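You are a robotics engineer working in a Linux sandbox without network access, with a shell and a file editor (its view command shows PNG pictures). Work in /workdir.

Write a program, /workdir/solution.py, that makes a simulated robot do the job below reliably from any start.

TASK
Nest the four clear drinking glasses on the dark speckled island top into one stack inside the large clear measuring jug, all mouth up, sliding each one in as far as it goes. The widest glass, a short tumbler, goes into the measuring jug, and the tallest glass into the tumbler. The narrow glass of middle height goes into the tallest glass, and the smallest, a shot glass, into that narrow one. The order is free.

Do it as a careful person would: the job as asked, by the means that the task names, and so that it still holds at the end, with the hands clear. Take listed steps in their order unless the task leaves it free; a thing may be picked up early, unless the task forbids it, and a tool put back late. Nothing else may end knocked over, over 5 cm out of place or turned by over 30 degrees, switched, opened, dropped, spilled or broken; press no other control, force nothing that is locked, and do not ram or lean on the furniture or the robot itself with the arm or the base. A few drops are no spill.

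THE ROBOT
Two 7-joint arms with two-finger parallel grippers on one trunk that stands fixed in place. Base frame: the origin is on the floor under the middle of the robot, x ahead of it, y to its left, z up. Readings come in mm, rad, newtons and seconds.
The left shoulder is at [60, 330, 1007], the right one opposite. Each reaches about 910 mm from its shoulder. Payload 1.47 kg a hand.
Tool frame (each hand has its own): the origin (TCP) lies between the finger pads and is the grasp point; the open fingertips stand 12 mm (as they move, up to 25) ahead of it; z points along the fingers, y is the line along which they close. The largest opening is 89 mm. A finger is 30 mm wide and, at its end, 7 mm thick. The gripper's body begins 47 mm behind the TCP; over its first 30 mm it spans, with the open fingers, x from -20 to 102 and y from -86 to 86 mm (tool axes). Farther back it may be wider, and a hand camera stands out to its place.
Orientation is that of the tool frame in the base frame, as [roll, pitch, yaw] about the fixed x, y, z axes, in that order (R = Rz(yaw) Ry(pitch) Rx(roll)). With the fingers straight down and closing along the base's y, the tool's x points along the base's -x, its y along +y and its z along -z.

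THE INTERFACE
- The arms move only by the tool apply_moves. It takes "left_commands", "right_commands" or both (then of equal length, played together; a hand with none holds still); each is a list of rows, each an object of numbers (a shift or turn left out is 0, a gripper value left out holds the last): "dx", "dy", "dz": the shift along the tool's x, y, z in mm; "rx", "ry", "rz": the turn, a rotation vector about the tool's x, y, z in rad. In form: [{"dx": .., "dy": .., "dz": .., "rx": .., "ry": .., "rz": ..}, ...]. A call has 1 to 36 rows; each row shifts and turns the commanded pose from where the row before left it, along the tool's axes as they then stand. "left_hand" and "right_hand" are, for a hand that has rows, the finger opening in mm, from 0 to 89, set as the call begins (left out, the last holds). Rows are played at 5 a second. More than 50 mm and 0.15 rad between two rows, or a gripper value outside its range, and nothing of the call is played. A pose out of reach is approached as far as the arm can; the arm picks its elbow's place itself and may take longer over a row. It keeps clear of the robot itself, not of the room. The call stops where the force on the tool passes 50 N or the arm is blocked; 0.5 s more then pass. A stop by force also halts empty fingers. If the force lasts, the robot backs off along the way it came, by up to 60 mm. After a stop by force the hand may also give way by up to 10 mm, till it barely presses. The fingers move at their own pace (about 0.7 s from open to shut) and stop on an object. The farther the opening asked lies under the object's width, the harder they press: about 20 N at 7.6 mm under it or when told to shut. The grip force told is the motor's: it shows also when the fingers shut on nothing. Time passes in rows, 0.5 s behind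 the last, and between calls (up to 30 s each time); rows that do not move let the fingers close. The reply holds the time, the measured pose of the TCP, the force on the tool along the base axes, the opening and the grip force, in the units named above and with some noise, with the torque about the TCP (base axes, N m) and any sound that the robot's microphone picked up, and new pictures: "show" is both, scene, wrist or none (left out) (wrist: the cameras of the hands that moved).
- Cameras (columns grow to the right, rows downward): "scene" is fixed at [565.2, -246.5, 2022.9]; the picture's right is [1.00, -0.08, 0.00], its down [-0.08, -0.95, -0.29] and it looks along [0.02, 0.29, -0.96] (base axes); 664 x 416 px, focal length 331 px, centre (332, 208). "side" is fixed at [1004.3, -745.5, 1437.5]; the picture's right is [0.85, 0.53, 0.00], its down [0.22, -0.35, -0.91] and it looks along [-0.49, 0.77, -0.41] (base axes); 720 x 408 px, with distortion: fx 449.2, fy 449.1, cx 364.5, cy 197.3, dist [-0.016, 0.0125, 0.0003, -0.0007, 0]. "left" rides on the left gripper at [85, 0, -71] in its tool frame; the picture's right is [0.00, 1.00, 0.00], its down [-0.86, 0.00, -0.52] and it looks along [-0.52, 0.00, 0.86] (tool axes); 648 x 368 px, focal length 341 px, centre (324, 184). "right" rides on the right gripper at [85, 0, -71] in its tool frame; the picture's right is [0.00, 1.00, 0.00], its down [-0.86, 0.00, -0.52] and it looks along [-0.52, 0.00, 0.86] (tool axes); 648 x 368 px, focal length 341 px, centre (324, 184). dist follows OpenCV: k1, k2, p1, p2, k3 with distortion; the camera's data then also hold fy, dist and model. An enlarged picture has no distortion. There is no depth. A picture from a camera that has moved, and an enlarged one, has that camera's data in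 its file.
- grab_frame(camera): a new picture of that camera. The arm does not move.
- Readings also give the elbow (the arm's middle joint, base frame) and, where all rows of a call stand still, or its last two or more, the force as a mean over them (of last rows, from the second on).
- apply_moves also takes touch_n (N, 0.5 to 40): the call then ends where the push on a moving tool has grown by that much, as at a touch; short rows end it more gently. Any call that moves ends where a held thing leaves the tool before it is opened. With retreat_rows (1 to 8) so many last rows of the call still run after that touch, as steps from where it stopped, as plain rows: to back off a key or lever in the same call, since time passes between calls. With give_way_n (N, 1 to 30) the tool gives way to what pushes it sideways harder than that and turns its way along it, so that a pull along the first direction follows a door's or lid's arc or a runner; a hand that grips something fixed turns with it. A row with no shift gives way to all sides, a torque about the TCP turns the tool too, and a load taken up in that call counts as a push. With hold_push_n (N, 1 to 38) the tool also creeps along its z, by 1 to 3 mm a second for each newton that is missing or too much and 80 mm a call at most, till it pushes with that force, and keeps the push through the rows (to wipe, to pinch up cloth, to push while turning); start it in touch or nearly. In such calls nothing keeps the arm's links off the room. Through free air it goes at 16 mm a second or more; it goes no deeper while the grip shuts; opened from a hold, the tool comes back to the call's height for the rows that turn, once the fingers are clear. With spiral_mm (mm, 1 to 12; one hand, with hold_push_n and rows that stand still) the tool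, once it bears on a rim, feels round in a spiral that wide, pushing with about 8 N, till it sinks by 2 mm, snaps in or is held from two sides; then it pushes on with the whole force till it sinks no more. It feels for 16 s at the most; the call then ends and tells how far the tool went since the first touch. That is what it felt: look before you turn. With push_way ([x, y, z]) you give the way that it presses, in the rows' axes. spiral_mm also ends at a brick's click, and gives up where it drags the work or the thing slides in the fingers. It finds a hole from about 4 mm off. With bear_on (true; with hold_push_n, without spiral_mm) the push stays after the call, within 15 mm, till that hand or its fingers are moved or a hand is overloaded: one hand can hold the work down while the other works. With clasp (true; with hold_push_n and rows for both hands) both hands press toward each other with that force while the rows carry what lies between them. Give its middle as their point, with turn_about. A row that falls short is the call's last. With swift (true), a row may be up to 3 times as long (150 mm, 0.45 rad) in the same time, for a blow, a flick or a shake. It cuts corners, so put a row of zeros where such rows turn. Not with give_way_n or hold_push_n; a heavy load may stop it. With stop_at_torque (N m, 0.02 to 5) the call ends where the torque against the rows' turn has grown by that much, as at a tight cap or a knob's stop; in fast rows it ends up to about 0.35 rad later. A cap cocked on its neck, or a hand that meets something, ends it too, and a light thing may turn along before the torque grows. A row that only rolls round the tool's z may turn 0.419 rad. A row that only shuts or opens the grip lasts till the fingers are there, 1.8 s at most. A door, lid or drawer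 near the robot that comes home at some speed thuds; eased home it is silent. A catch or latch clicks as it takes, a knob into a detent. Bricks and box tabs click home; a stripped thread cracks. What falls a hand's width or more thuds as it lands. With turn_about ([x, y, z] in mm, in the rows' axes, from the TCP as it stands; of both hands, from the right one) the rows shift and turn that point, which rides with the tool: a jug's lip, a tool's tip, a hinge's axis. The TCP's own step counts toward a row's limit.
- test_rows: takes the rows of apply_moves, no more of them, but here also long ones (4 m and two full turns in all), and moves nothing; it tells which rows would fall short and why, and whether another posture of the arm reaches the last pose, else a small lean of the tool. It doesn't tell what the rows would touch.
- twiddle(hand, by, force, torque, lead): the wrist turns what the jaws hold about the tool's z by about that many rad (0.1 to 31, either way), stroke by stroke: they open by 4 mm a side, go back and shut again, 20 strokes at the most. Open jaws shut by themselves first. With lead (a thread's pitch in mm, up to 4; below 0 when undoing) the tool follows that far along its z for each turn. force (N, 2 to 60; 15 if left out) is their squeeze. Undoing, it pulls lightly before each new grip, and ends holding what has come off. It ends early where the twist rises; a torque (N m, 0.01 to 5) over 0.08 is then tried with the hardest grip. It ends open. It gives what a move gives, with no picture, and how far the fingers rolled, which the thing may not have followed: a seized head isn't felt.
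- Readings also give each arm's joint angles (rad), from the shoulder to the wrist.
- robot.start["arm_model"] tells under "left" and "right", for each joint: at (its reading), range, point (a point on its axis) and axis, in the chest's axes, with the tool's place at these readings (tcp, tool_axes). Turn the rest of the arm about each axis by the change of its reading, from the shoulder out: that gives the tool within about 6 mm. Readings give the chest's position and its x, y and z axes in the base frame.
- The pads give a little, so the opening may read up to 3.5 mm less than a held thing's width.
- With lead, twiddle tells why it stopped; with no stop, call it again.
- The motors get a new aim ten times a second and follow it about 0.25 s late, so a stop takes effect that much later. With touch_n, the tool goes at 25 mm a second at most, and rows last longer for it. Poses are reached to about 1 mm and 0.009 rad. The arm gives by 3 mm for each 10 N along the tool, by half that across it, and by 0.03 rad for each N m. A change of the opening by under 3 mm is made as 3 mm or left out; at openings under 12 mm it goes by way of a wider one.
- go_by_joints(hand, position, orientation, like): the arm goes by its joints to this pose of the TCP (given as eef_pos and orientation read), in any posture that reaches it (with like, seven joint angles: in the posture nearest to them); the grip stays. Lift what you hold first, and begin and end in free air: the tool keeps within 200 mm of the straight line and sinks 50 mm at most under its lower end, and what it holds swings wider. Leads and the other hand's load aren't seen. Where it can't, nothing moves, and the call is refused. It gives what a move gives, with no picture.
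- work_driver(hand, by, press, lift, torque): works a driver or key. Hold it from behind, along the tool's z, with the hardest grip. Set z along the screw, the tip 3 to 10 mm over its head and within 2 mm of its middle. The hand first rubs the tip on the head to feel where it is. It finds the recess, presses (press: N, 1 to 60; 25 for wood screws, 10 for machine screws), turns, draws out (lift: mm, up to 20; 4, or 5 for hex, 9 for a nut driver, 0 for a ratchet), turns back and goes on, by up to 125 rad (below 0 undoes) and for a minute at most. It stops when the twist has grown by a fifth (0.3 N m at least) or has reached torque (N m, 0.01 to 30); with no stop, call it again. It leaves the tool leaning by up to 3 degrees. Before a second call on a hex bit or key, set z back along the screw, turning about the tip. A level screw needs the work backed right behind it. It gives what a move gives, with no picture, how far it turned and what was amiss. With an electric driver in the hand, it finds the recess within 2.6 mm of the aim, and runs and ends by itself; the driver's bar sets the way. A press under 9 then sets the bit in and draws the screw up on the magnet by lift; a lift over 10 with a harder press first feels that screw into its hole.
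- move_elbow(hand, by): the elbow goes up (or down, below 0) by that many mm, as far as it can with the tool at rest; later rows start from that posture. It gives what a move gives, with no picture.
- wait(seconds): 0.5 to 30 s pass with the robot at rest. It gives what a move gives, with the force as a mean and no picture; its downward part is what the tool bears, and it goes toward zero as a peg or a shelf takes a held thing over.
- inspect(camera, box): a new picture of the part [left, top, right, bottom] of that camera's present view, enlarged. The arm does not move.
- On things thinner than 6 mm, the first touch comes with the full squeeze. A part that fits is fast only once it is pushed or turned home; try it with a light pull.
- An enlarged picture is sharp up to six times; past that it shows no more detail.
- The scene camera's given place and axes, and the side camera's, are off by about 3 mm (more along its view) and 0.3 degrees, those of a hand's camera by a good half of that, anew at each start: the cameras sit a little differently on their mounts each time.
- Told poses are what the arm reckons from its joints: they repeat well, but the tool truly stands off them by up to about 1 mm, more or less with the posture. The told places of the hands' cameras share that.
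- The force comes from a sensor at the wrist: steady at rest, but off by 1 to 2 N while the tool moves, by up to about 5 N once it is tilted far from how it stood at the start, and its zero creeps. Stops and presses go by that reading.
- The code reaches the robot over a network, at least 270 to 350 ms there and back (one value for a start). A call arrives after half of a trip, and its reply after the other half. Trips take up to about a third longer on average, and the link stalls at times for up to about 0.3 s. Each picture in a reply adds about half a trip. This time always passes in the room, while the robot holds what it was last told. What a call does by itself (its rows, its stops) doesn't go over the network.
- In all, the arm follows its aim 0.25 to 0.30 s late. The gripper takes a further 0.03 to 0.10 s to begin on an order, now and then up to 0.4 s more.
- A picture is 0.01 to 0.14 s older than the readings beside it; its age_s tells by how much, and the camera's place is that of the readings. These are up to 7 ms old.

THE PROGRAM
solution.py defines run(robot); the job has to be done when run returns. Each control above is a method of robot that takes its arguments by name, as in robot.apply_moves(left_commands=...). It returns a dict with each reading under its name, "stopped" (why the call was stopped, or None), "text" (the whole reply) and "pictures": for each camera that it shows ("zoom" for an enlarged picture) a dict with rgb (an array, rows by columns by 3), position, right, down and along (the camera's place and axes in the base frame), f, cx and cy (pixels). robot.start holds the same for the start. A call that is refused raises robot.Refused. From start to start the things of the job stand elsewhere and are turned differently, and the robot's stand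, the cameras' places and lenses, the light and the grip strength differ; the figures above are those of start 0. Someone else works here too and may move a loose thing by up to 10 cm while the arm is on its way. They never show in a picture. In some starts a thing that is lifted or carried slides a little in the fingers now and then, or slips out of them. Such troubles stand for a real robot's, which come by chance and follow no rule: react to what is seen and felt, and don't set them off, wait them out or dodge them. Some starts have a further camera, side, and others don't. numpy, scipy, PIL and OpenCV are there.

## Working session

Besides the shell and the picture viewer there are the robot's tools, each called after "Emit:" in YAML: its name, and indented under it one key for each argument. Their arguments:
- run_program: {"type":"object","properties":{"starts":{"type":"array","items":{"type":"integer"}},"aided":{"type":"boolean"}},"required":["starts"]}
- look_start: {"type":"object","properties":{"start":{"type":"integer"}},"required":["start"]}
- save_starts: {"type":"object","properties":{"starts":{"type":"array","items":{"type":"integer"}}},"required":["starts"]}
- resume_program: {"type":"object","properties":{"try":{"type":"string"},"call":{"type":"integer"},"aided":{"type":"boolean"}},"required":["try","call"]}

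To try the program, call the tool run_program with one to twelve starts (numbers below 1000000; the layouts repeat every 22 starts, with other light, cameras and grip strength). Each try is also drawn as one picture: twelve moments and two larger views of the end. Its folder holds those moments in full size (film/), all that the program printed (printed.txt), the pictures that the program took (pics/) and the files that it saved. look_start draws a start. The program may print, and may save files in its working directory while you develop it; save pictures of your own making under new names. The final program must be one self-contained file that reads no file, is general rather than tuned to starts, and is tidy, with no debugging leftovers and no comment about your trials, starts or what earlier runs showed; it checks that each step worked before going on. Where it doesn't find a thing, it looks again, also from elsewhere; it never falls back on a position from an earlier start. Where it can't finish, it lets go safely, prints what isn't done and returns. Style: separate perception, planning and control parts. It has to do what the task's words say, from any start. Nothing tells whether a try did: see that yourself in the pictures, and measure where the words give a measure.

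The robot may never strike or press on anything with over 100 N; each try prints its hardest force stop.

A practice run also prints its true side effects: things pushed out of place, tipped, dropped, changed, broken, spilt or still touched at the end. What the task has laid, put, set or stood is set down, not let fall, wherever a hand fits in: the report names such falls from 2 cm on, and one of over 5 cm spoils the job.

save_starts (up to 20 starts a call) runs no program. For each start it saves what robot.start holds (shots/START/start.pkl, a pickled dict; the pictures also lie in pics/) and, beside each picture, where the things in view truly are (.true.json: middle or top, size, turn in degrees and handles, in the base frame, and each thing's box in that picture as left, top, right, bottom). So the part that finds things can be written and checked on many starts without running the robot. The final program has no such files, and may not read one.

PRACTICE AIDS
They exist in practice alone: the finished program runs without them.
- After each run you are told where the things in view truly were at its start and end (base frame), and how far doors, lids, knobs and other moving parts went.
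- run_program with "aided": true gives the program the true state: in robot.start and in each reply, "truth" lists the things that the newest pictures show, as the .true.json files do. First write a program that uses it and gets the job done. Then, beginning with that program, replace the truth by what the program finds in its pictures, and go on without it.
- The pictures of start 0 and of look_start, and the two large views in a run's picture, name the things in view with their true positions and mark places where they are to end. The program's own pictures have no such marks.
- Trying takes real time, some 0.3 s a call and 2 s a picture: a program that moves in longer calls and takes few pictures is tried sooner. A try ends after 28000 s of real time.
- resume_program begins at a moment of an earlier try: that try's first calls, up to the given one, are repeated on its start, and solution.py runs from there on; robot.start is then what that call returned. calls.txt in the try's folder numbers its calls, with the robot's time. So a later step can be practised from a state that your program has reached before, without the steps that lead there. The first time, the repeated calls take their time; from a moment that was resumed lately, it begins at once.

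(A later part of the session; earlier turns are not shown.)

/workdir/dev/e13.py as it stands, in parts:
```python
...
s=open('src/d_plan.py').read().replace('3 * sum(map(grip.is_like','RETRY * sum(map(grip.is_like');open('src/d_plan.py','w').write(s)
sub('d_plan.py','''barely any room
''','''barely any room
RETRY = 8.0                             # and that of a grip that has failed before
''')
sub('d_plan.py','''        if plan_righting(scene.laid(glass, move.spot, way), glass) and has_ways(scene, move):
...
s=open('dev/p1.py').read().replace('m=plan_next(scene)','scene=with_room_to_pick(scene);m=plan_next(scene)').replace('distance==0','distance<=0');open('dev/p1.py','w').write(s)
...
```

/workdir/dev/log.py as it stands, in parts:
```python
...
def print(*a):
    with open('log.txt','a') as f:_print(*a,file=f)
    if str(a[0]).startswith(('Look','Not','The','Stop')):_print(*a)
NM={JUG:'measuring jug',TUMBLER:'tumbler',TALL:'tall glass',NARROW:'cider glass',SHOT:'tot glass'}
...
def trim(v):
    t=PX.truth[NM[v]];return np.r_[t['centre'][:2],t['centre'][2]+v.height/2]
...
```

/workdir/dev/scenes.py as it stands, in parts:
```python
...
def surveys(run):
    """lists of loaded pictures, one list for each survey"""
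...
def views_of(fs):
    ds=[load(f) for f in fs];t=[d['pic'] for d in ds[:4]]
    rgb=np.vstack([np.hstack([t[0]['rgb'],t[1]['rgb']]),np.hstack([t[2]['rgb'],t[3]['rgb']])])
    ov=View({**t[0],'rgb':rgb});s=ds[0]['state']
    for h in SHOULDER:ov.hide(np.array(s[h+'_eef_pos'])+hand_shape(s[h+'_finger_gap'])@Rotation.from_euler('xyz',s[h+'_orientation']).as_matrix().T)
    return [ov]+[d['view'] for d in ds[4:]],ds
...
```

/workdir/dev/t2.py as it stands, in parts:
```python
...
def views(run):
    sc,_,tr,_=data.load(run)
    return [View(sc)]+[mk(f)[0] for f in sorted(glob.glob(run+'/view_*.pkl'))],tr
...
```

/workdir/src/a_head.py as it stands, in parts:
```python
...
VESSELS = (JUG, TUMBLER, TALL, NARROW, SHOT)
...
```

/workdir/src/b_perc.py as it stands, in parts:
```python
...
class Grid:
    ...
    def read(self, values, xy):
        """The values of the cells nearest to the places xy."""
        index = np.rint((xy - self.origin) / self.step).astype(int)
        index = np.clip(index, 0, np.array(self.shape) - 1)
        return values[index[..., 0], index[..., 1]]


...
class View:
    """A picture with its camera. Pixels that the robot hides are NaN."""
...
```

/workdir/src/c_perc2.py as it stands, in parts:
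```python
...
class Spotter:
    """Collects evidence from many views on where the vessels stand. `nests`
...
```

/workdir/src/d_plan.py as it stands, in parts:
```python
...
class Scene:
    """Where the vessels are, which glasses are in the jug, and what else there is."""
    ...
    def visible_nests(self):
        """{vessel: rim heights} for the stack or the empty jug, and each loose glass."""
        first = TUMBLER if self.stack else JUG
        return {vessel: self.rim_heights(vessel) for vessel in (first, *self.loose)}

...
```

```bash
cd /workdir && sed -n 381,712p src/d_plan.py
```

```text
    grasp = np.r_[scene.rim(grip.vessel), skew]
    if grip.side:
        from_handle = grip.azimuth(grasp) + 90 * grip.side - scene.handle
        if abs(np.sin(np.radians(from_handle))) < 0.62:     # at the handle or the spout
            return None
    return np.array([grip.hover(grasp), grasp, grip.shifted(grasp, -3.0, grip.lift)])


def put_stations(scene, grip, spot, skew):
    """Where the loaded hand looks at the goal, then its way in, to the end.
    The goal is a spot on the top or, with none, the glass's host."""
    glass = grip.vessel
    if spot is not None:
        end = np.r_[spot, TOP_Z + glass.height, skew]
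        return np.array([grip.shifted(end, up=LIFT), end])
    host = HOST[glass]
    end = np.r_[scene.places[host], TOP_Z + glass.seat + glass.height, skew]
    over = scene.rim(host)[2] + glass.height + 8 - end[2]
    highest = max(scene.rim(v)[2] for v in scene.nest(host)) + glass.height + 10 - end[2]
    if host is JUG:
        entry = [(-15.0, over), (-15.0, over - 25), (off_centre(grip), 42.0),
                 (off_centre(grip), 0.0)]
    elif host is TUMBLER:
        entry = [(-18.0, highest), (0.0, over), (0.0, 0.0)]
    else:
        entry = [(0.0, highest), (0.0, 0.0)]
    return np.array([grip.shifted(end, *step) for step in [(-55.0, highest + 6), *entry]])


def allow_for(grip, put, shift, tilt):
    """The stations of a glass that sits shifted and tilted in the hand: its foot
    is aimed at the host's mouth, and its rim at the end of the way."""
    standing_out = np.clip(put[:, 2:3] - put[-1][2], 0.0, grip.vessel.height)
    swing = standing_out * np.tan(np.radians(tilt)) * heading(grip.azimuth(put[-1]))
    return put - np.pad(swing, ((0, 0), (0, 2))) - np.r_[shift[:2], min(shift[2], 0.0), 0.0]


def probes(grip, station):
    """Shifts of a station with which a foot that has landed on a rim seeks the mouth."""
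    for ahead, aside in ((0, 0), (5, 0), (-5, 0), (0, 4), (0, -4), (10, 0), (-10, 0)):
        yield np.r_[turned(np.array([ahead, aside, 0.0]), grip.azimuth(station)), 0.0]


def station_cost(scene, grip, stations, skip):
    """How badly the stations suit reach and clearance; infinite if not at all."""
    stretch = grip.stretch(stations)
    if stretch.max() > ARM_REACH or stretch.min() < ARM_FOLD:
        return np.inf
    clearance = scene.clearance(grip.body(stations), skip)
    if clearance < LEAST_CLEARANCE:
        return np.inf
    return 0.12 * max(stretch.max() - 622, 0) + 0.03 * max(28 - clearance, 0) ** 2


def best_stations(scene, grip, stations_at, skip, skews=SKEWS):
    """(cost, stations) for the best of the skews, which come by rising size."""
    best = (np.inf, None)
    for skew in skews:
        cost = 0.05 * abs(skew)
        stations = stations_at(skew) if cost < best[0] else None
        if stations is not None:
            cost += station_cost(scene, grip, stations, skip)
            if cost < best[0]:
                best = (cost, stations)
    return best


def plan_pick(scene, grip, ignored=()):
    return best_stations(scene, grip, partial(pick_stations, scene, grip),
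                         scene.nest(grip.vessel) + ignored)


def plan_put(scene, grip, spot, lifted):
    """The jug, held at the station `lifted`, is only turned back to how it stood."""
    vessel, skews = grip.vessel, SKEWS
    if vessel is JUG:
        back = np.clip(bearing(heading(scene.handle_home - scene.handle)), -20.0, 20.0)
        skews = grip.station(np.r_[spot, TOP_Z], grip.azimuth(lifted) + back)[3:]
    skip = scene.nest(vessel) + (scene.nest(JUG) if spot is None else ())
    return best_stations(scene, grip, partial(put_stations, scene, grip, spot), skip, skews)


def plan_twist(scene, grip, station):
    """The station turned by half a facet, to the side with more room, or None."""
    skews = sorted((station[3] - FACET / 2, station[3] + FACET / 2), key=abs)
    _, turns = best_stations(scene, grip, lambda skew: np.array([[*station[:3], skew]]),
                             scene.nest(grip.vessel), skews)
    return None if turns is None else turns[0]


def plan_clear_look(scene, grip, put):
    """A station farther back, from which the camera sees past the held glass."""
    glass, host = grip.vessel, HOST[grip.vessel]
    ahead, _, above = grip.camera
    drop = above + put[0][2] - scene.rim(host)[2]
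    back = ahead + (glass.radius - ahead) * drop / above + host.radius
    return grip.shifted(put[-1], -np.clip(back, 90.0, 240.0), put[0][2] - put[-1][2])


def plan_retreat(scene, grip, station):
    """Stations that take the open hand up out of a nest and back for a look."""
    top = max(scene.rim(v)[2] for v in scene.nest(grip.vessel)) + grip.depth
    clear = np.r_[station[:2], top + 15, station[3]]
    return [clear, grip.shifted(clear, -40 * np.sin(np.radians(grip.lean)), 45.0)]


@dataclass(order=True)
class Move:
    """A vessel goes to a spot on the top or, with none, into its host."""
    cost: float
    grip: Grip = field(compare=False)
    spot: np.ndarray = field(compare=False)
    pick: np.ndarray = field(compare=False)
    put: np.ndarray = field(compare=False)


def approach_start(grip, station):
    """A station in free air, from which the hand comes to the given one."""
    away = station[:2] - SHOULDER[grip.hand][:2]
    nearest = 400 + 250 * np.sin(np.radians(grip.lean))
    back = np.clip(length(away) - nearest, 0.0, 150.0)
    return np.r_[station[:2] - back * heading(bearing(away)), TOP_Z + 230 + grip.depth,
                 station[3]]


def has_ways(scene, move):
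    """Whether the hand gets to the vessel, and with it to the goal."""
    grip, (hover, _, lifted) = move.grip, move.pick
    start = approach_start(grip, hover)
    return (grip.stretch(start) < ARM_REACH
            and plan_way(scene, grip, start, hover, False) is not None
            and plan_way(scene, grip, lifted, move.put[0], True) is not None)


def plan_move(scene, vessel, spot):
    """The best way to bring the vessel to the spot or into its host, or None."""
    moves = []
    for grip in grips_for(vessel):
        cost = (10 + LEAN_COST[vessel] * (grip.lean / 30) ** 2
                + RETRY * sum(map(grip.is_like, scene.failed)))
        if sum(move.cost < cost for move in moves) >= 4:
            continue
        pick_cost, pick = plan_pick(scene, grip)
        if pick is None:
            continue
        put_cost, put = plan_put(scene, grip, spot, pick[2])
        if put is not None:
            moves.append(Move(cost + pick_cost + put_cost, grip, spot, pick, put))
    return next((move for move in sorted(moves) if has_ways(scene, move)), None)


def lying_moves(scene, glass, leans):
    """The moves that lay a lying glass on a bare spot, turned this way or that."""
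    spots = {hand: scene.free_spots(glass, [hand], 4) for hand in SHOULDER}
    for hand, lean, mouth in itertools.product(SHOULDER, leans, (0.0, 180.0)):
        grip = BodyGrip(hand, glass, lean, mouth)
        skews = grip.station(scene.rim(glass), scene.lying[glass] - mouth)[3:]
        cost, pick = best_stations(scene, grip, partial(pick_stations, scene, grip),
                                   (glass,), skews[np.abs(skews) < 150])
        if pick is None:
            continue
        cost += RETRY * sum(map(grip.is_like, scene.failed))
        for spot, skew in itertools.product(spots[hand], range(-125, 126, 25)):
            put_cost, put = best_stations(
                scene, grip, partial(put_stations, scene, grip, spot), (glass,), [skew])
            if put is not None:
                yield Move(cost + put_cost + 0.01 * length(spot - pick[1][:2]),
                           grip, spot, pick, put)


def plan_righting(scene, glass):
    """The best move that stands a lying glass up, or None."""
    for move in sorted(lying_moves(scene, glass, RIGHTING_LEANS)):
        grips = move.grip.righting()
        if grips and all(np.isfinite(station_cost(scene, grip, move.put, (glass,)))
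                         for grip in grips) and has_ways(scene, move):
            return move
    return None


def plan_relaying(scene, glass):
    """The best move that lays a lying glass so that it can be stood up, or None."""
    for move in sorted(lying_moves(scene, glass, RELAYING_LEANS))[:150]:
        way = move.grip.azimuth(move.put[-1]) + move.grip.mouth
        if all(plan_righting(scene.laid(glass, move.spot, way + error), glass)
               for error in (-7.0, 7.0)) and has_ways(scene, move):
            return move
    return None


def plan_picking_up(scene, glass):
    return plan_righting(scene, glass) or plan_relaying(scene, glass)


def stand_moves(scene, glass):
    """The moves of a glass to spots where both hands reach it, the best first."""
    spots = scene.free_spots(glass, SHOULDER, 4)
    moves = list(filter(None, (plan_move(scene, glass, spot) for spot in spots)))
    for move in moves:
        way = plan_way(scene, move.grip, move.pick[2], move.put[0], True)
        move.cost += 0.005 * exposure(scene, move.grip, way)
    return sorted(moves)


def plan_fetch(scene, glass):
    return min(stand_moves(scene, glass), default=None)


def first_step(scene, plan, detours):
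    """The first move toward the one that `plan` gives, or None, if so many times
    a glass is stood elsewhere before it; its cost is that of them all."""
    if not detours:
        return plan(scene)
    options = []
    for glass in scene.standing:
        for move in stand_moves(scene, glass):
            rest = first_step(scene.seen_at(glass, move.spot), plan, detours - 1)
            if rest:
                options.append(replace(move, cost=move.cost + rest.cost))
                break
    return min(options, default=None)


def pick_cost(scene, glass, ignored):
    return min(plan_pick(scene, grip, ignored)[0] for grip in grips_for(glass))


def with_room_to_pick(scene):
    """The scene with the allowance round other things cut down where it would keep
    the hands from a glass; there they have to feel their way."""
    def roomy(trial, glass):
        if glass in scene.lying:
            return plan_picking_up(trial, glass) is not None
        return any(plan_pick(trial, grip, VESSELS)[0] < TIGHT for grip in grips_for(glass))

    for glass in scene.loose:
        trials = (replace(scene, clutter=scene.clutter.trimmed(scene.places[glass], by))
                  for by in (0.0, 12.0, 24.0, 36.0))
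        scene = next((trial for trial in trials if roomy(trial, glass)), scene)
    return scene


def hemmed_in(scene, jug_place):
    """The glasses that the jug, standing at that place, keeps the hands from."""
    scene = scene.seen_at(JUG, jug_place)
    return [glass for glass in scene.standing
            if pick_cost(scene, glass, GLASSES) > pick_cost(scene, glass, VESSELS) + TIGHT]


def plan_jug_aside(scene, glass):
    """The jug's best move out of the way to the glass, or None."""
    options = []
    for reach, way in itertools.product((70, 110, 150, 190), SPOKES[::2]):
        spot = scene.places[JUG] + reach * way
        if scene.jug_can_glide(spot):
            after = scene.seen_at(JUG, spot)
            cost = min(pick_cost(after, glass, ()), pick_cost(after, glass, GLASSES) + TIGHT)
            options.append((cost + 0.01 * reach, spot))
    moves = []
    for cost, spot in sorted(options, key=lambda option: option[0])[:12]:
        move = plan_move(scene, JUG, spot) if np.isfinite(cost) else None
        if move:
            moves.append(replace(move, cost=move.cost + cost))
    return min(moves, default=None)


def nearer_jug_home(scene):
    """A place a little nearer for a jug too far off to be filled, or None."""
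    jug = scene.places[JUG]
    inward = SHOULDER[nearer_hand(jug)][:2] - jug
    spot = jug + JUG_NUDGE * heading(bearing(inward))
    return spot if length(inward) > FILL_REACH and scene.jug_can_glide(spot) else None


def aims(scene):
    """Planners for what is to be done next, the most pressing first. A glass too
    close behind the jug is fetched while the jug can still be stood aside."""
    for glass in scene.lying:
        yield partial(plan_picking_up, glass=glass)
    if scene.jug_home is not None:
        hemmed, sweep = hemmed_in(scene, scene.jug_home), scene.jug_sweep(scene.jug_home)
        for glass in scene.standing:
            gap = np.linalg.norm(sweep - scene.places[glass], axis=-1).min()
            if glass in hemmed or gap < glass.radius:
                yield partial(plan_fetch, glass=glass)
        yield partial(plan_move, vessel=JUG, spot=scene.jug_home)
        return
    if TALL in scene.loose:
        for glass in hemmed_in(scene, scene.places[JUG]):
            yield partial(plan_jug_aside, glass=glass)
    if scene.loose[0] in scene.standing:
        yield partial(plan_move, vessel=scene.loose[0], spot=None)


def plan_next(scene):
    """The move to make now, or None."""
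    moves = (first_step(scene, plan, detours) for plan in aims(scene) for detours in range(3))
    return next(filter(None, moves), None)


def vantage(hand, xy, lean=43.0):
    """A pose high above everything from which the hand's camera sees a place."""
    away = xy - SHOULDER[hand][:2]
    wrist = tool_axes(0.0, lean) @ [-WRIST_ASIDE, 0.0, -WRIST_BACK]
    z = TOP_Z + 360
    farthest = np.sqrt(600 ** 2 - (z + wrist[2] - SHOULDER[hand][2]) ** 2) - wrist[0]
    reach = np.clip(length(away) - max(60.0, 5.0 * lean - 95), 110 - wrist[0], farthest)
    return (np.r_[SHOULDER[hand][:2] + reach * heading(bearing(away)), z],
            tool_axes(bearing(away), lean))


def rest_pose(hand):
    azimuth = 40.0 if hand == "left" else -40.0
    return (np.r_[SHOULDER[hand][:2] + 340 * heading(azimuth), TOP_Z + 360],
            tool_axes(azimuth, 20.0))


def nearer_hand(xy):
    return min(SHOULDER, key=lambda hand: length(xy - SHOULDER[hand][:2]))


def flanks(xy):
    """Two places left and right of xy, from above which it is seen from both sides."""
    aside = 70.0 * heading(bearing(xy - SHOULDER[nearer_hand(xy)][:2]) + 90)
    return [xy + aside, xy - aside]


def search_places():
    """Places from above which all that the arms reach is seen."""
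    return [shoulder[:2] + reach * heading(azimuth * np.sign(shoulder[1]))
            for shoulder in SHOULDER.values()
            for azimuth in (-20, 5, 30, 55) for reach in (450, 750)]
```

```bash
cd /workdir && cat src/e_ctrl.py
```

```text
# ----------------------------------------------------------------------------
# Control
# ----------------------------------------------------------------------------

MAX_ROWS, MAX_TURN = 36, 0.12
FAST, BRISK, STEADY, GENTLE, CREEP = 45.0, 28.0, 14.0, 5.0, 2.0    # mm a row
TOUCH = 4.0                                                         # N
EMPTY_GAP = 1.0
ELBOW_UP = [-0.35, -0.5, 0.0, 1.7, 0.0, 1.5, 0.0]


class Surprise(Exception):
    """A step has not gone as planned."""


class Stuck(Exception):
    """The job can't be finished."""


def rows_through(poses, step):
    """Rows of apply_moves that lead from the first pose through the others."""
    points = np.array([point for point, _ in poses])
    turns = Rotation.from_matrix([axes for _, axes in poses])
    spans = np.maximum(np.linalg.norm(np.diff(points, axis=0), axis=1) / step,
                       (turns[:-1].inv() * turns[1:]).magnitude() / MAX_TURN)
    marks = np.r_[0.0, np.cumsum(spans + 1e-6)]
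    ticks = np.linspace(0.0, marks[-1], int(np.ceil(marks[-1])) + 1)
    points = np.stack([np.interp(ticks, marks, values) for values in points.T], axis=1)
    turns = Slerp(marks, turns)(ticks)
    back = turns[:-1].inv()
    rows = np.c_[back.apply(np.diff(points, axis=0)), (back * turns[1:]).as_rotvec()]
    return [dict(zip(("dx", "dy", "dz", "rx", "ry", "rz"), row)) for row in rows.tolist()]


class Arm:
    """One arm with its fingers and its camera."""

    def __init__(self, robot, hand):
        self.robot, self.hand = robot, hand
        self.parked = False
        self.shut = False           # whether the fingers have been told to shut
        self.sight_error = 0.0      # how much too high its camera sees things
        self._note(robot.start)

    def _note(self, reply):
        self.tcp = np.array(reply[f"{self.hand}_eef_pos"], float)
        self.axes = Rotation.from_euler("xyz", reply[f"{self.hand}_orientation"]).as_matrix()
        self.gap = reply[f"{self.hand}_finger_gap"]
        self.pressing = reply[f"{self.hand}_grip_force"] > 8
        self.joints = reply[f"{self.hand}_joint angles"]
        return reply

    def _play(self, rows, **options):
        return self._note(
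            self.robot.apply_moves(**{f"{self.hand}_commands": rows}, **options))

    def follow(self, poses, step, **options):
        """Moves through the poses. Gives why it was stopped, or None."""
        self.parked = False
        rows = rows_through([(self.tcp, self.axes), *poses], step)
        for first in range(0, len(rows), MAX_ROWS):
            stopped = self._play(rows[first:first + MAX_ROWS], **options)["stopped"]
            if stopped:
                return stopped
        return None

    def go(self, poses, step):
        """Moves through free air."""
        stopped = self.follow(poses, step)
        if stopped or length(self.tcp - poses[-1][0]) > 8:
            raise Surprise(stopped or f"the {self.hand} hand fell short")

    def feel(self, poses, step=GENTLE):
        """Moves slowly. Gives whether a touch has ended the move."""
        return self.follow(poses, step, touch_n=TOUCH) is not None

    def swing(self, tcp, axes):
        """Goes to a high pose in an arc round the shoulder."""
        middle = SHOULDER[self.hand][:2]
        ends = [(length(p[:2] - middle), bearing(p[:2] - middle), p[2])
                for p in (self.tcp, tcp)]
        turns = Rotation.from_euler("z", [[-end[1]] for end in ends], degrees=True)
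        between = Slerp([0, 1], turns * Rotation.from_matrix([self.axes, axes]))
        poses = []
        for share, (reach, azimuth, z) in zip(np.linspace(0, 1, 11), np.linspace(*ends, 11)):
            turn = Rotation.from_euler("z", azimuth, degrees=True) * between(share)
            poses.append((np.r_[middle + reach * heading(azimuth), z], turn.as_matrix()))
        self.go(poses[1:], FAST)

    def set_gap(self, gap):
        """Works the fingers and waits till they are there or press on something.
        Gives whether they are there."""
        closing, self.shut = gap < self.gap, gap <= 0
        for _ in range(3):
            self._play([{}] * 2, **{f"{self.hand}_hand": float(np.clip(gap, 0, FULL_GAP))})
            if abs(self.gap - gap) < 1.0:
                return True
            if closing and self.pressing:
                break
        return False

    def raise_elbow(self):
        """Brings back an elbow that has swung aside, before a joint runs out."""
        if abs(self.joints[2]) > 0.6:
            with suppress(self.robot.Refused):
                self._note(self.robot.move_elbow(hand=self.hand, by=150.0))

    def park(self):
        if self.parked:
            return
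        tcp, axes = rest_pose(self.hand)
        try:
            self._note(self.robot.go_by_joints(
                hand=self.hand, position=tcp.tolist(), like=ELBOW_UP,
                orientation=Rotation.from_matrix(axes).as_euler("xyz").tolist()))
        except self.robot.Refused:
            self.swing(tcp, axes)
        self.parked = True

    def view(self):
        picture = self._play([{}], show="wrist")["pictures"][self.hand]
        position = np.array(picture["position"]) - self.sight_error * UP
        return View({**picture, "position": position}, (self.tcp, self.axes, self.gap))


class Job:
    """Looks, plans and moves, one glass at a time, till the stack stands."""

    MAX_MOVES, MAX_SURPRISES = 30, 8

    def __init__(self, robot):
        self.robot = robot
        self.arms = {hand: Arm(robot, hand) for hand in SHOULDER}
        self.scene = Scene(dict.fromkeys(VESSELS, np.zeros(2)), 0.0, None)

    def use(self, hand):
        """The arm, with the other one out of its way."""
        for arm in self.arms.values():
            if arm.hand != hand:
                arm.park()
        return self.arms[hand]

    # Looking

    def overview(self):
        """The scene camera's view, put together from four enlarged quarters."""
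        rows, columns = self.robot.start["pictures"]["scene"]["rgb"].shape[:2]
        tiles = [[self.robot.inspect(camera="scene", box=[
            left, top, left + columns // 2, top + rows // 2])["pictures"]["zoom"]
            for left in (0, columns // 2)] for top in (0, rows // 2)]
        rgb = np.vstack([np.hstack([tile["rgb"] for tile in row]) for row in tiles])
        view = View({**tiles[0][0], "rgb": rgb})
        for arm in self.arms.values():
            view.hide(arm.tcp + hand_shape(arm.gap) @ arm.axes.T)
        return view

    def look_at(self, places, looked):
        """Views of those places from above that are not yet among `looked`."""
        def sweep(xy):
            hand = nearer_hand(xy)
            return hand, bearing(xy - SHOULDER[hand][:2]) * -np.sign(SHOULDER[hand][1])

        for xy in sorted(places, key=sweep):
            if all(length(xy - other) > 100 for other in looked):
                looked.append(xy)
                arm = self.use(nearer_hand(xy))
                arm.swing(*vantage(arm.hand, xy))
                yield arm.view()

    def search(self, thorough):
        """Views of all the vessels from both sides, or else of the whole work area,
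        and a Spotter that has seen them."""
        for arm in self.arms.values():
            arm.park()
        views, looked = [self.overview()], []
        spotter = Spotter(self.scene.visible_nests(), views)
        for wide in (False, False, True, False):
            places = [side for xy, _ in spotter.verdict().values() for side in flanks(xy)]
            if wide and (thorough or spotter.missing()):
                places = search_places()
            for view in self.look_at(places, looked):
                views.append(view)
                spotter.add(view)
        return views, spotter

    def survey(self, thorough=False):
        """Finds the vessels and all else afresh. A glass that stands nowhere may lie
        on its side, or have gone into the stack."""
        views, spotter = self.search(thorough)
        scene = replace(self.scene, lying={})
        for glass in set(spotter.missing()) & set(scene.loose):
            found = find_lying(views, glass)
            scene = scene.laid(glass, *found) if found else scene
        if scene.stack and scene.loose and len(spotter.missing()) > len(scene.lying):
            fuller = scene.stacked(scene.places[TUMBLER])
            second = Spotter(fuller.visible_nests(), views)
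            if set(second.missing()) == set(scene.lying):
                scene, spotter = fuller, second
        verdict = spotter.verdict()
        for vessel in spotter.nests.keys() - scene.lying.keys():
            if vessel in spotter.missing():
                raise Stuck(f"the {vessel.name} is nowhere to be seen")
            scene = scene.seen_at(vessel, verdict[vessel][0])
        if not scene.stack and length(scene.places[TUMBLER] - scene.places[JUG]) < 50:
            scene = scene.stacked(scene.places[TUMBLER])
        scene = replace(scene, handle=find_handle(views, scene.places[JUG]))
        clutter = map_clutter(views, [scene.outline(vessel) for vessel in VESSELS])
        if clutter is None:
            raise Stuck("the island top can't be made out")
        self.scene = replace(scene, clutter=clutter)

    def locate(self, view, vessel):
        """Corrects the vessel's place from a near view. Gives how far off it was."""
        scene = self.scene
        xy = scene.places[vessel]
        for half in (16.0, 130.0):
            found = (find_jug(view, xy, half, not scene.stack) if vessel is JUG
                     else find_rim(view, scene.rim_heights(vessel), xy, half))
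            if found is not None:
                self.scene = scene.seen_at(vessel, found)
                return length(found - xy)
        raise Surprise(f"the {vessel.name} is not where it should be")

    def measure_load(self, view, grip):
        """(shift, tilt) of the held glass from its planned place in the hand. The
        view is left blind to its rim, so that it shows only what is behind."""
        glass, station = grip.vessel, self.station(grip)
        rim = None if glass is JUG else find_held_rim(view, glass, station[:3])
        if rim is None:
            return np.zeros(3), 0.0
        tilt = find_held_tilt(view, glass, rim, grip.azimuth(station))
        view.hide_rim(rim - UP, glass.ring_radius)
        return rim - station[:3], tilt

    # Moving

    def station(self, grip):
        arm = self.arms[grip.hand]
        return grip.station_of(arm.tcp, arm.axes)

    def holds(self, grip):
        """Whether the fingers press on the vessel, once they have come to rest."""
        arm = self.arms[grip.hand]
        if arm.shut and not arm.pressing:
            arm.set_gap(0.0)
        return arm.pressing and abs(arm.gap - grip.width) < 4.5

    def check_hold(self, grip):
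        if not self.holds(grip):
            raise Surprise(f"the {grip.vessel.name} is not in the hand")

    def rise(self, grip, height, step=CREEP):
        station = grip.shifted(self.station(grip), up=height)
        self.arms[grip.hand].follow([grip.pose(station)], step)

    def travel(self, grip, end, loaded):
        """Goes up, across and down to a station."""
        arm = self.arms[grip.hand]
        way = plan_way(self.scene, grip, self.station(grip), end, loaded)
        if way is None:
            raise Surprise(f"no way is free for the {grip.hand} hand")
        legs = [(way, FAST)]
        if loaded:
            legs = [(leg, STEADY) for leg in np.array_split(way, len(way) // 12 + 1)]
        if way[0][2] > self.station(grip)[2] + 3:
            legs.insert(0, (way[:1], STEADY))
        for leg, step in legs:
            arm.raise_elbow()
            arm.go([grip.pose(station) for station in leg], step)
            if loaded:
                self.check_hold(grip)
        if way[-1][2] > end[2] + 8 and arm.feel([grip.pose(end)]):
            raise Surprise(f"the {grip.hand} hand has met something")

    def withdraw(self, grip):
        """Takes the empty hand up and back into free air."""
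        arm, station = self.arms[grip.hand], self.station(grip)
        free = approach_start(grip, station)
        way = high_way(grip, [station, free], max(free[2], station[2]))
        for leg in (way[:1], way[1:]):
            arm.follow([grip.pose(station) for station in leg], BRISK)
        arm.raise_elbow()

    def approach(self, grip, hover):
        arm = self.use(grip.hand)
        arm.set_gap(grip.open_gap)
        arm.swing(*grip.pose(approach_start(grip, hover)))
        self.travel(grip, hover, False)

    def grasp(self, grip, stations):
        """Feels through the stations, and closes the fingers at the last."""
        arm = self.arms[grip.hand]
        if arm.feel([grip.pose(station) for station in stations]):
            raise Surprise(f"the fingers have met the {grip.vessel.name}")
        arm.set_gap(0.0)
        self.check_hold(grip)

    def take(self, move):
        """Grips and lifts the vessel. Gives False if it stands elsewhere now."""
        grip, (hover, grasp, _) = move.grip, move.pick
        self.approach(grip, hover)
        if self.locate(self.arms[grip.hand].view(), grip.vessel) > 10:
            return False
        if grip.vessel is JUG and self.scene.jug_home is None:
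            self.scene = replace(self.scene, jug_home=self.scene.places[JUG])
        grasp = grip.station(self.scene.rim(grip.vessel), grip.azimuth(grasp))
        self.grasp(grip, [grip.shifted(grasp, up=grip.depth + 3), grasp])
        self.lift(grip, grasp)
        return True

    def pick_up(self, move):
        """Brings a lying glass to a bare spot and, if the grip allows, stands it up."""
        grip, (hover, grasp, lifted) = move.grip, move.pick
        arm, righting = self.arms[grip.hand], grip.righting()
        self.approach(grip, hover)
        self.grasp(grip, [grasp])
        arm.go([grip.pose(lifted)], GENTLE)
        self.travel(grip, move.put[0], True)
        if righting:
            try:
                arm.go([step.pose(move.put[0]) for step in righting], GENTLE)
            finally:
                grip.set_lean(bearing((-arm.axes[2, 2], arm.axes[2, 0])))
        self.check_hold(grip)
        self.lower(grip)
        arm.set_gap(grip.open_gap)
        self.withdraw(grip)

    def lift(self, grip, grasp):
        """Lifts the gripped vessel off the top and sees that it stays as gripped.
        While it still stands, its known height shows the camera's error."""
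        arm = self.arms[grip.hand]
        gap, (shift, _) = arm.gap, self.measure_load(arm.view(), grip)
        arm.sight_error = float(np.clip(arm.sight_error + shift[2], -8.0, 8.0))
        arm.go([grip.pose(grip.shifted(grasp, -3.0, grip.lift))], GENTLE)
        shift, tilt = self.measure_load(arm.view(), grip)
        self.check_hold(grip)
        if shift[2] < -5 or abs(tilt) > 4 or gap - arm.gap > 1.2:
            raise Surprise(f"the {grip.vessel.name} has slid in the fingers")

    def let_go(self, grip, by=10.0):
        """Opens the fingers no more than it takes. If their links press on the
        jug's mouth they would lift it, so then they give way, and the hand rises."""
        arm = self.arms[grip.hand]
        gap = arm.gap + by
        for _ in range(4):
            if arm.set_gap(gap):
                return
            arm.set_gap(arm.gap - 3.5)
            self.rise(grip, 4.0)

    def stand(self, grip, spot):
        """Sets the held vessel down on the top."""
        _, put = plan_put(self.scene, grip, spot, self.station(grip))
        if put is None:
            raise Surprise(f"the {grip.vessel.name} can't be set down there")
        if length(self.station(grip)[:2] - spot) > 8:
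            self.travel(grip, put[0], True)
        self.check_hold(grip)
        self.lower(grip)
        if self.station(grip)[2] > put[-1][2] + grip.depth:
            raise Surprise(f"the {grip.vessel.name} has met something")
        self.let_go(grip)
        self.scene = self.scene.seen_at(grip.vessel, self.station(grip)[:2])

    def lower(self, grip):
        """Lowers the held vessel straight down till it rests on something."""
        arm, station = self.arms[grip.hand], self.station(grip)
        for above, step in ((LIFT, GENTLE), (-8.0, CREEP)):
            drop = station[2] - TOP_Z - grip.vessel.height - above
            if drop > 3 and arm.feel([grip.pose(grip.shifted(station, up=-drop))], step):
                break

    def aim(self, grip):
        """Brings the held glass upright over its host. Gives the rest of its way."""
        arm, glass, host = self.arms[grip.hand], grip.vessel, HOST[grip.vessel]
        for _ in range(4):
            _, put = plan_put(self.scene, grip, None, None)
            if put is None:
                break
            self.travel(grip, put[0], True)
            view = arm.view()
            self.check_hold(grip)
            shift, tilt = self.measure_load(view, grip)
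            try:
                moved = self.locate(view, host)
            except Surprise:
                self.travel(grip, plan_clear_look(self.scene, grip, put), True)
                view = arm.view()
                shift, tilt = self.measure_load(view, grip)
                moved = self.locate(view, host)
            if abs(tilt) > 3.5:
                grip.set_lean(grip.lean - tilt)
            elif moved < 10:
                put = allow_for(grip, put_stations(self.scene, grip, None, put[-1][3]),
                                shift, tilt)
                arm.go([grip.pose(put[0]), grip.pose(put[1])], STEADY)
                return put[1:]
        raise Surprise(f"the {grip.hand} hand can't bring the {glass.name} to its place")

    def slide_in(self, grip, put):
        """Lowers the held glass along its way. Gives whether it has gone in."""
        arm, glass, (over, *way, end) = self.arms[grip.hand], grip.vessel, put
        near = grip.shifted(end, up=grip.depth + 16)
        beyond = np.r_[end[:2], TOP_Z + glass.seat + glass.height - 12, end[3]]
        for shift in probes(grip, end):
            if shift.any():
                arm.go([grip.pose(over + shift)], GENTLE)
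            stations = [station + shift for station in way] + [near]
            touched = (arm.feel([grip.pose(station) for station in stations])
                       or arm.feel([grip.pose(beyond)], CREEP))
            if not self.holds(grip):
                return True
            if self.station(grip)[2] - end[2] < 40:
                return touched
        return False

    def nest(self, grip):
        """Slides the held glass into its host."""
        arm, glass = self.arms[grip.hand], grip.vessel
        if not any(self.slide_in(grip, self.aim(grip)) for _ in range(2)):
            raise Surprise(f"the {glass.name} does not go in")
        if glass is TUMBLER:
            self.rise(grip, 3.0)
        if self.holds(grip) or arm.gap > EMPTY_GAP:
            self.let_go(grip, 4.0 if glass is TUMBLER else 10.0)
        else:
            self.rise(grip, grip.depth + 12, GENTLE)
        self.scene = self.scene.stacked(self.station(grip)[:2])
        if glass in (NARROW, SHOT):
            self.seat(grip)

    def seat(self, grip):
        """Feels whether the released glass still stands proud, wedged across its
        host's facets; then it is eased up, turned, and let slide in again."""
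        arm, glass = self.arms[grip.hand], grip.vessel
        rims = self.scene.rim_heights(glass)
        level = max(rims[glass] + 6, *(z + 1.5 for g, z in rims.items()
                                       if g.radius > glass.radius))
        for _ in range(4):
            arm.set_gap(grip.width + 10)
            station = self.station(grip)
            station[2] = level + grip.depth
            arm.feel([grip.pose(station)])
            turn = plan_twist(self.scene, grip, grip.shifted(station, up=9.0))
            if turn is None or arm.set_gap(grip.width - 5):
                break
            arm.set_gap(0.0)
            self.rise(grip, 9.0)
            arm.follow([grip.pose(np.r_[turn[:3], skew])
                        for skew in np.linspace(station[3], turn[3], 7)], CREEP)
            arm.feel([grip.pose(grip.shifted(turn, up=-14.0))], CREEP)
        arm.set_gap(grip.width + 10)

    def check_placed(self, grip):
        """Draws back and looks whether the vessel is as it has been put."""
        arm, vessel = self.arms[grip.hand], grip.vessel
        for station in plan_retreat(self.scene, grip, self.station(grip)):
            arm.follow([grip.pose(station)], STEADY)
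        view = arm.view()
        self.locate(view, vessel)
        if self.scene.stack == (vessel,):
            jug = find_jug(view, self.scene.places[vessel], JUG_PLAY, empty=False)
            if jug is None:
                raise Surprise("the jug is not seen round the tumbler")

    def carry_out(self, move):
        grip = move.grip
        if grip.vessel in self.scene.lying:
            self.pick_up(move)
            self.survey()
            return
        if self.take(move):
            if move.spot is None:
                self.nest(grip)
            else:
                self.stand(grip, move.spot)
            self.check_placed(grip)
        self.withdraw(grip)
        if grip.vessel is JUG:
            jug = self.scene.places[JUG]
            handle = find_handle(self.look_at(flanks(jug), []), jug)
            self.scene = replace(self.scene, handle=handle)

    def recover(self, grip):
        """Gets the hand empty and into free air, whatever it was at."""
        arm, vessel = self.arms[grip.hand], grip.vessel
        scene = self.scene = replace(
            self.scene, failed=(*self.scene.failed, grip),
            stack=tuple(glass for glass in self.scene.stack if glass is not vessel))
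        spots = [scene.places[vessel], *scene.free_spots(vessel, [grip.hand], 4)]
        for spot in sorted(spots, key=lambda xy: length(xy - self.station(grip)[:2])):
            if vessel is not JUG and self.holds(grip):
                with suppress(Surprise):
                    self.stand(grip, spot)
        if arm.shut and arm.gap > EMPTY_GAP:
            self.lower(grip)
            self.let_go(grip)
        self.withdraw(grip)

    def undone(self):
        """What is left to do, in words."""
        left = [f"the {glass.name} is not in the {HOST[glass].name}"
                for glass in self.scene.loose]
        if self.scene.jug_home is not None:
            left.append(f"the {JUG.name} is not back in its place")
        return left

    def next_move(self):
        """Plans the next move, if need be after a look round the whole work area."""
        for last in (False, True):
            self.scene = with_room_to_pick(self.scene)
            move = plan_next(self.scene)
            if move:
                return move
            if not last:
                self.survey(thorough=True)
        raise Stuck("no safe move is left")

    def work(self):
        self.survey()
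        self.scene = replace(self.scene, jug_home=nearer_jug_home(self.scene),
                             handle_home=self.scene.handle)
        for _ in range(self.MAX_MOVES):
            if not self.undone():
                return
            move = self.next_move()
            try:
                self.carry_out(move)
            except Surprise as surprise:
                print(f"Looking again: {surprise}.")
                self.recover(move.grip)
                if len(self.scene.failed) == self.MAX_SURPRISES:
                    raise Stuck("too much has gone amiss") from surprise
                self.survey()

    def run(self):
        try:
            self.work()
        except (Stuck, Surprise) as reason:
            print(f"Stopping: {reason}.")
        for arm in self.arms.values():
            with suppress(Surprise):
                arm.park()
        for item in self.undone():
            print(f"Not done: {item}.")


def run(robot):
    Job(robot).run()
```

```bash
cd /workdir && cat dev/log.py dev/t16.py dev/scenes.py dev/p2.py dev/pk.py
```

```text
# ---------------- development overlay ----------------
import pickle, sys, time, traceback
np.set_printoptions(precision=1,suppress=True,linewidth=200)
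_print=print
def print(*a):
    with open('log.txt','a') as f:_print(*a,file=f)
    if str(a[0]).startswith(('Look','Not','The','Stop')):_print(*a)
NM={JUG:'measuring jug',TUMBLER:'tumbler',TALL:'tall glass',NARROW:'cider glass',SHOT:'tot glass'}
class Proxy:
    def __init__(s,r):
        s.r=r;s.start=r.start;s.Refused=r.Refused;s.truth={};s.n=0;s.last=r.start;s.upd(r.start);s.grip=None;s.old={}
    def upd(s,rep):
        s.fresh=set()
        for k in rep.get('truth') or []:
            s.truth[k['name']+('' if 'centre' in k else ' top')]=k
            if 'centre' in k:s.fresh.add(k['name'])
    def place(s,v):
        if v is JUG:return np.array(s.truth['measuring jug top']['top'][:2])
        return np.array(s.truth[NM[v]]['centre'][:2])
    def __getattr__(s,name):
        def call(**k):
            rep=getattr(s.r,name)(**k);s.n+=1;s.upd(rep)
            if 'clock' in rep:s.last=rep
            who=[f.name for f in traceback.extract_stack()[:-1] if f.name not in('_play','follow','<genexpr>','<listcomp>','carry_out','work','run')][-2:]
            h=k.get('hand') or k.get('camera') or ('left' if 'left_commands' in k else 'right')
            line='%3d t%5.1f %s %s'%(s.n,s.last['clock'],'/'.join(who),h[0])
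            if h in SHOULDER and h+'_eef_pos' in rep:
                line+=' %s gap %.1f/%.0f F%s q%s'%(np.array(rep[h+'_eef_pos']),rep[h+'_finger_gap'],rep[h+'_grip_force'],np.array(rep[h+'_force']),np.array(rep[h+'_joint angles']))
                g=s.grip
                if g and g.hand==h and NM[g.vessel] in s.fresh and rep[h+'_grip_force']>5:
                    t=s.truth[NM[g.vessel]];ax=Rotation.from_euler('xyz',rep[h+'_orientation']).as_matrix();st=g.station_of(np.array(rep[h+'_eef_pos']),ax)
                    line+=' HELD %s tilt %s'%(turned(np.r_[s.place(g.vessel),t['centre'][2]+g.vessel.height/2]-st[:3],-g.azimuth(st)),t['tilt'])
            for v in VESSELS:
                if NM[v] in s.fresh and not(s.grip and 'clock' in rep and v in JOB.scene.nest(s.grip.vessel) and rep.get(s.grip.hand+'_grip_force',0)>5 and rep[s.grip.hand+'_finger_gap']>3):
                    t=s.truth[NM[v]];p=np.r_[t['centre'],t['tilt'],(t['yaw']-s.truth.get(NM[HOST.get(v,v)],t)['yaw']+18)%36-18 if v in(NARROW,SHOT) and length(s.place(v)-s.place(HOST[v]))<10 else 0]
                    if v in s.old and length(p-s.old[v])>2.5:line+=' [%s now %s]'%(v.name,p.astype(int))
                    if v not in s.old or length(p-s.old[v])>2.5:s.old[v]=p
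            if rep.get('stopped'):line+=' STOP '+('touch' if 'as much as was asked' in rep['stopped'] else rep['stopped'])
            for l in rep['text'].split('\n'):
                if 'sound' in l or 'heard' in l:line+=' SOUND '+l
            print(line)
            if rep.get('pictures'):
                p=dict(list(rep['pictures'].values())[0]);p['rgb']=cv2.imencode('.png',p['rgb'])[1]
                sc=JOB.scene
                pickle.dump(dict(pic=p,hand=h,who=who,state={a:b for a,b in s.last.items() if a not in('pictures','text','truth')},truth=dict(s.truth),fresh=s.fresh,
                    grip=s.grip and (s.grip.hand,s.grip.vessel.name,s.grip.lean,s.grip.side),nested=sc and [v.name for v in sc.stack],places=sc and {v.name:q for v,q in sc.places.items()}),open('p%03d_%s.pkl'%(s.n,who[0] if who[1]=='view' else who[1]),'wb'))
            return rep
        return call
def trim(v):
    t=PX.truth[NM[v]];return np.r_[t['centre'][:2],t['centre'][2]+v.height/2]
_loc=Job.locate
def locate(self,view,v):
    r=_loc(self,view,v)
    print('       locate',v.name,'moved %.1f'%r,'err %s'%(self.scene.places[v]-PX.place(v)) if PX.truth else self.scene.places[v]);return r
Job.locate=locate
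_ml=Job.measure_load
def measure_load(*a):
    r=_ml(*a);print('       held',r[0],'tilt %.1f'%r[1]);return r
Job.measure_load=measure_load
_sv=Job.survey
_vd=Spotter.verdict
def verdict(s):
    global SP
    SP=s;return _vd(s)
Spotter.verdict=verdict
def survey(self,**k):
    PX.grip=None;_sv(self,**k)
    for v,(xy,sure) in SP.verdict().items():
        print('       survey',v.name,len(SP.nests[v]),xy,sure,[round(g[0],2) for g in SP._guesses(v)[:3]],'err %s'%(xy-PX.place(v)) if PX.truth else '')
    for v,w in self.scene.lying.items():print('       lying',v.name,self.scene.places[v],w,PX.truth and PX.truth[NM[v]])
    pickle.dump(dict(lying={v.name:w for v,w in self.scene.lying.items()},places={v.name:p for v,p in self.scene.places.items()},handle=self.scene.handle,nested=[v.name for v in self.scene.stack],home=self.scene.jug_home,grid=vars(self.scene.clutter.grid),distance=self.scene.clutter.distance,room=self.scene.clutter.room),open('s%03d.pkl'%PX.n,'wb'))
Job.survey=survey
_co=Job.carry_out
def co(self,m):
    g=PX.grip=m.grip
    print('MOVE %s %s%s L%d s%d sk%d,%d c%d $%.0f'%(g.hand,g.vessel.name,'' if m.spot is None else str(m.spot.astype(int)),g.lean,g.side,m.pick[1][3],m.put[-1][3],self.scene.clearance(g.body(m.pick),self.scene.nest(g.vessel)),m.cost),'cpu %.0f'%time.process_time())
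    _co(self,m)
co.__name__='carry_out'
Job.carry_out=co
def tip(job):
    job.survey();s=job.scene;rng=np.random.default_rng(int(abs(PX.start['pictures']['scene']['position'][0])*10))
    for _ in range(3000):
        g=GLASSES[rng.integers(4)];p=s.places[g];w=heading(rng.uniform(0,360));h=nearer_hand(p);grip=Grip(h,g,float(rng.uniform(10,45)))
        line=p+np.outer(np.linspace(50,g.height+40,6),w)
        if s.roof(line,(g,),75).max()>900 or s.clutter.grid.read(s.clutter.room,line).min()<8:continue
        a=np.r_[p-w*(g.radius+40),900+g.height,0];b=np.r_[p+w*(g.height*.45),900+g.height,0]
        if np.isfinite(station_cost(s,grip,np.array([a,b,grip.hover(a)]),(g,))):break
    print('The test tips',g.name,round(bearing(w)))
    job.approach(grip,grip.hover(a));arm=job.arms[h];arm.set_gap(0);arm.go([grip.pose(a)],STEADY);arm.go([grip.pose(b)],STEADY);job.withdraw(grip)
def run(robot):
    global PX,JOB
    PX=Proxy(robot);JOB=Job(PX)
    if RESURVEY:tip(JOB)
    JOB.run()
exec(open('/workdir/dev/scenes.py').read())
s=pickle.load(open(sorted(glob.glob('runs/020_start67/s*.pkl'))[1],'rb'))
sc=replace(to_scene(s),lying={BY[k]:w for k,w in s.get('lying',{}).items()})
for by in (0,12,24,36,100):
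    t=replace(sc,clutter=sc.clutter.trimmed(sc.places[NARROW],by));m=plan_picking_up(t,NARROW);print(by,m and (m.grip.hand,m.grip.lean,m.grip.mouth,m.spot,m.cost))
exec(open('/workdir/dev/pk.py').read().split("if __name__")[0])
def surveys(run):
    """lists of loaded pictures, one list for each survey"""
    out=[];prev=None
    for f in sorted(glob.glob(run+'/p*.pkl')):
        kind=f[:-4].split('/')[-1][5:]
        if kind=='overview' and prev!='overview':out.append([])
        if kind in('overview','look_at'):out[-1].append(f)
        prev=kind
    return out
def views_of(fs):
    ds=[load(f) for f in fs];t=[d['pic'] for d in ds[:4]]
    rgb=np.vstack([np.hstack([t[0]['rgb'],t[1]['rgb']]),np.hstack([t[2]['rgb'],t[3]['rgb']])])
    ov=View({**t[0],'rgb':rgb});s=ds[0]['state']
    for h in SHOULDER:ov.hide(np.array(s[h+'_eef_pos'])+hand_shape(s[h+'_finger_gap'])@Rotation.from_euler('xyz',s[h+'_orientation']).as_matrix().T)
    return [ov]+[d['view'] for d in ds[4:]],ds
def to_scene(s):
    return Scene({BY[k]:p for k,p in s['places'].items()},s['handle'],Clutter(Grid(**s['grid']),s['distance'],s['room']),GLASSES[:len(s['nested'])],jug_home=s['home'],handle_home=s['handle'])
def all_scenes():
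    return {k:to_scene(s) for k,s in pickle.load(open('/workdir/dev/scenes.pkl','rb')).items()}
if len(sys.argv)>1 and sys.argv[1]=='make':
    out={}
    for run in sorted(glob.glob('runs/01[5-7]_*'),reverse=True):
        lay=int(run.split('start')[1])%22
        if lay in out:continue
        views,ds=views_of(surveys(run)[0]);d=ds[-1]
        places={v:trim(d,v)[:2] for v in VESSELS}
        c=map_clutter(views,[Scene(places,find_handle(views,places[JUG]),None).outline(v) for v in VESSELS])
        out[lay]=dict(places={v.name:p for v,p in places.items()},handle=find_handle(views,places[JUG]),nested=[],home=None,grid=vars(c.grid),distance=c.distance,room=c.room)
    pickle.dump(dict(sorted(out.items())),open('dev/scenes.pkl','wb'));print(sorted(out))
exec(open('/workdir/dev/scenes.py').read())
import collections
rng=np.random.default_rng(int(sys.argv[1]));sc=all_scenes();c=collections.Counter();T=[]
for i in range(60):
    k=rng.integers(22);s=sc[k];n=rng.integers(4);g=GLASSES[n]
    for _ in range(n):s=s.stacked(s.places[JUG])
    while True:
        j=s.places[JUG];p=j+heading(bearing(SHOULDER[nearer_hand(j)][:2]-j)+rng.uniform(-100,100))*rng.uniform(100,260);w=rng.uniform(0,360)
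        s2=s.laid(g,p,w);o=s2.outline(g);o=np.r_[o,(o[:18]+o[18:])/2]
        if s2.roof(o[:,:2],(g,),1).max()<=900 and s.clutter.grid.read(ndimage.maximum_filter(s.clutter.room,11),p)>0:break
    t=time.time();s2=with_room_to_pick(s2);m=plan_picking_up(s2,g);r='none' if m is None else 'direct' if m.grip.righting() else 'relay'
    if m is None:
        m=first_step(s2,partial(plan_picking_up,glass=g),1);r='detour' if m else r
    c[r]+=1;T.append(time.time()-t)
    h=nearer_hand(p)
    if m is None:print(k,g.name,p.astype(int),'r',int(length(p-SHOULDER[h][:2])),'skew',int((w-bearing(p-SHOULDER[h][:2])+180)%360-180),'jug',int(length(p-j)),int((w-bearing(j-p)+180)%360-180),'clut',s.clutter.grid.read(s.clutter.distance,p).round(),'%.0fs'%T[-1])
print(c,np.percentile(T,[50,90,100]))
import sys,time,pickle,glob,os
exec(''.join(open('/workdir/src/'+f).read() for f in('a_head.py','b_perc.py','c_perc2.py','d_plan.py')))
np.set_printoptions(precision=1,suppress=True,linewidth=200)
NM={JUG:'measuring jug',TUMBLER:'tumbler',TALL:'tall glass',NARROW:'cider glass',SHOT:'tot glass'}
BY={v.name:v for v in VESSELS}
def load(f):
    d=pickle.load(open(f,'rb'));p=d['pic'];p['rgb']=cv2.imdecode(p['rgb'],1);h=d['hand'];s=d['state'];tool=None
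    if h in SHOULDER:tool=(np.array(s[h+'_eef_pos']),Rotation.from_euler('xyz',s[h+'_orientation']).as_matrix(),s[h+'_finger_gap'])
    d['tool']=tool;d['view']=View(p,tool);return d
def trim(d,v):
    t=d['truth']
    if v is JUG:return np.r_[t['measuring jug top']['top'][:2],1045]
    t=t[NM[v]];return np.r_[t['centre'][:2],t['centre'][2]+v.height/2]
def sheet(fs,n=2,scale=1,out='/workdir/v/a.png'):
    ims=[load(f)['pic']['rgb'][...,::-1] if isinstance(f,str) else f for f in fs];ims+=[ims[0]*0]*(-len(ims)%n)
    cv2.imwrite(out,cv2.resize(np.vstack([np.hstack(ims[i:i+n]) for i in range(0,len(ims),n)]),None,fx=scale,fy=scale,interpolation=cv2.INTER_AREA))
if __name__=='__main__':sheet(sys.argv[1:])
```

```bash
cd /workdir && cat > dev/t17.py <<'E'
exec(open('/workdir/dev/scenes.py').read())
run=sys.argv[1]
fs=surveys(run)[0];views,ds=views_of(fs)
sc=Scene(dict.fromkeys(VESSELS,np.zeros(2)),0.,None)
t=[d['pic'] for d in ds[:4]]
rgb=np.vstack([np.hstack([t[0]['rgb'],t[1]['rgb']]),np.hstack([t[2]['rgb'],t[3]['rgb']])])
ov=View({**t[0],'rgb':rgb})
for nm,v in(('masked',views[0]),('whole',ov)):
    sp=Spotter(sc.visible_nests(),[v])
    for ves in VESSELS:print(nm,ves.name,trim(ds[-1],ves)[:2] if NM[ves] in ds[-1]['truth'] else None,[(round(s[0],2),tuple(s[1].astype(int).tolist())) for s in sp.sightings[ves]])
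im=np.nan_to_num(views[0].rgb,nan=255).clip(0,255).astype(np.uint8)
cv2.imwrite('v/a.png',cv2.resize(np.vstack([rgb,im]),None,fx=.7,fy=.7)[...,::-1])
print(len(views),[ (d['hand'],d['tool'][0].astype(int).tolist()) for d in ds[4:]])
E
python dev/t17.py runs/022_start102
```

```text
masked measuring jug [ 550. -491.] [(0.89, (554, -489)), (0.47, (722, -337)), (0.43, (435, -1074)), (0.39, (477, -1087))]
masked tumbler [ 578. -292.] [(0.76, (581, -291)), (0.3, (797, -127)), (0.27, (458, -607)), (0.23, (695, -348))]
masked tall glass [ 221. -675.] [(0.61, (582, -292)), (0.34, (792, -123)), (0.27, (687, -346)), (0.26, (60, -252))]
masked narrow glass [ 791. -123.] [(0.88, (794, -121)), (0.4, (578, -283)), (0.38, (450, -604)), (0.25, (42, -900))]
masked shot glass [ 438. -613.] [(0.76, (443, -610)), (0.35, (794, -120)), (0.35, (41, -901)), (0.29, (594, -292))]
whole measuring jug [ 550. -491.] [(0.89, (554, -489)), (0.47, (722, -337)), (0.43, (435, -1074)), (0.43, (83, -328))]
whole tumbler [ 578. -292.] [(0.76, (581, -291)), (0.3, (797, -127)), (0.27, (458, -607)), (0.23, (695, -348))]
whole tall glass [ 221. -675.] [(0.61, (582, -292)), (0.49, (227, -673)), (0.34, (792, -123)), (0.27, (687, -346))]
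whole narrow glass [ 791. -123.] [(0.88, (794, -121)), (0.4, (578, -283)), (0.38, (450, -604)), (0.25, (42, -900))]
whole shot glass [ 438. -613.] [(0.76, (443, -610)), (0.35, (794, -120)), (0.35, (41, -901)), (0.29, (594, -292))]
21 [('right', [315, -582, 1260]), ('right', [378, -498, 1260]), ('right', [457, -402, 1259]), ('right', [567, -399, 1260]), ('right', [570, -287, 1260]), ('right', [695, -210, 1258]), ('right', [458, -247, 1261]), ('right', [662, -97, 1259]), ('left', [423, 846, 1260]), ('left', [251, 603, 1259]), ('left', [349, 496, 1260]), ('left', [605, 645, 1259]), ('left', [687, 384, 1260]), ('left', [392, 360, 1259]), ('left', [374, 216, 1259]), ('left', [651, 115, 1259]), ('right', [420, -847, 1259]), ('right', [604, -643, 1260]), ('right', [687, -385, 1260]), ('right', [373, -216, 1259])]
```

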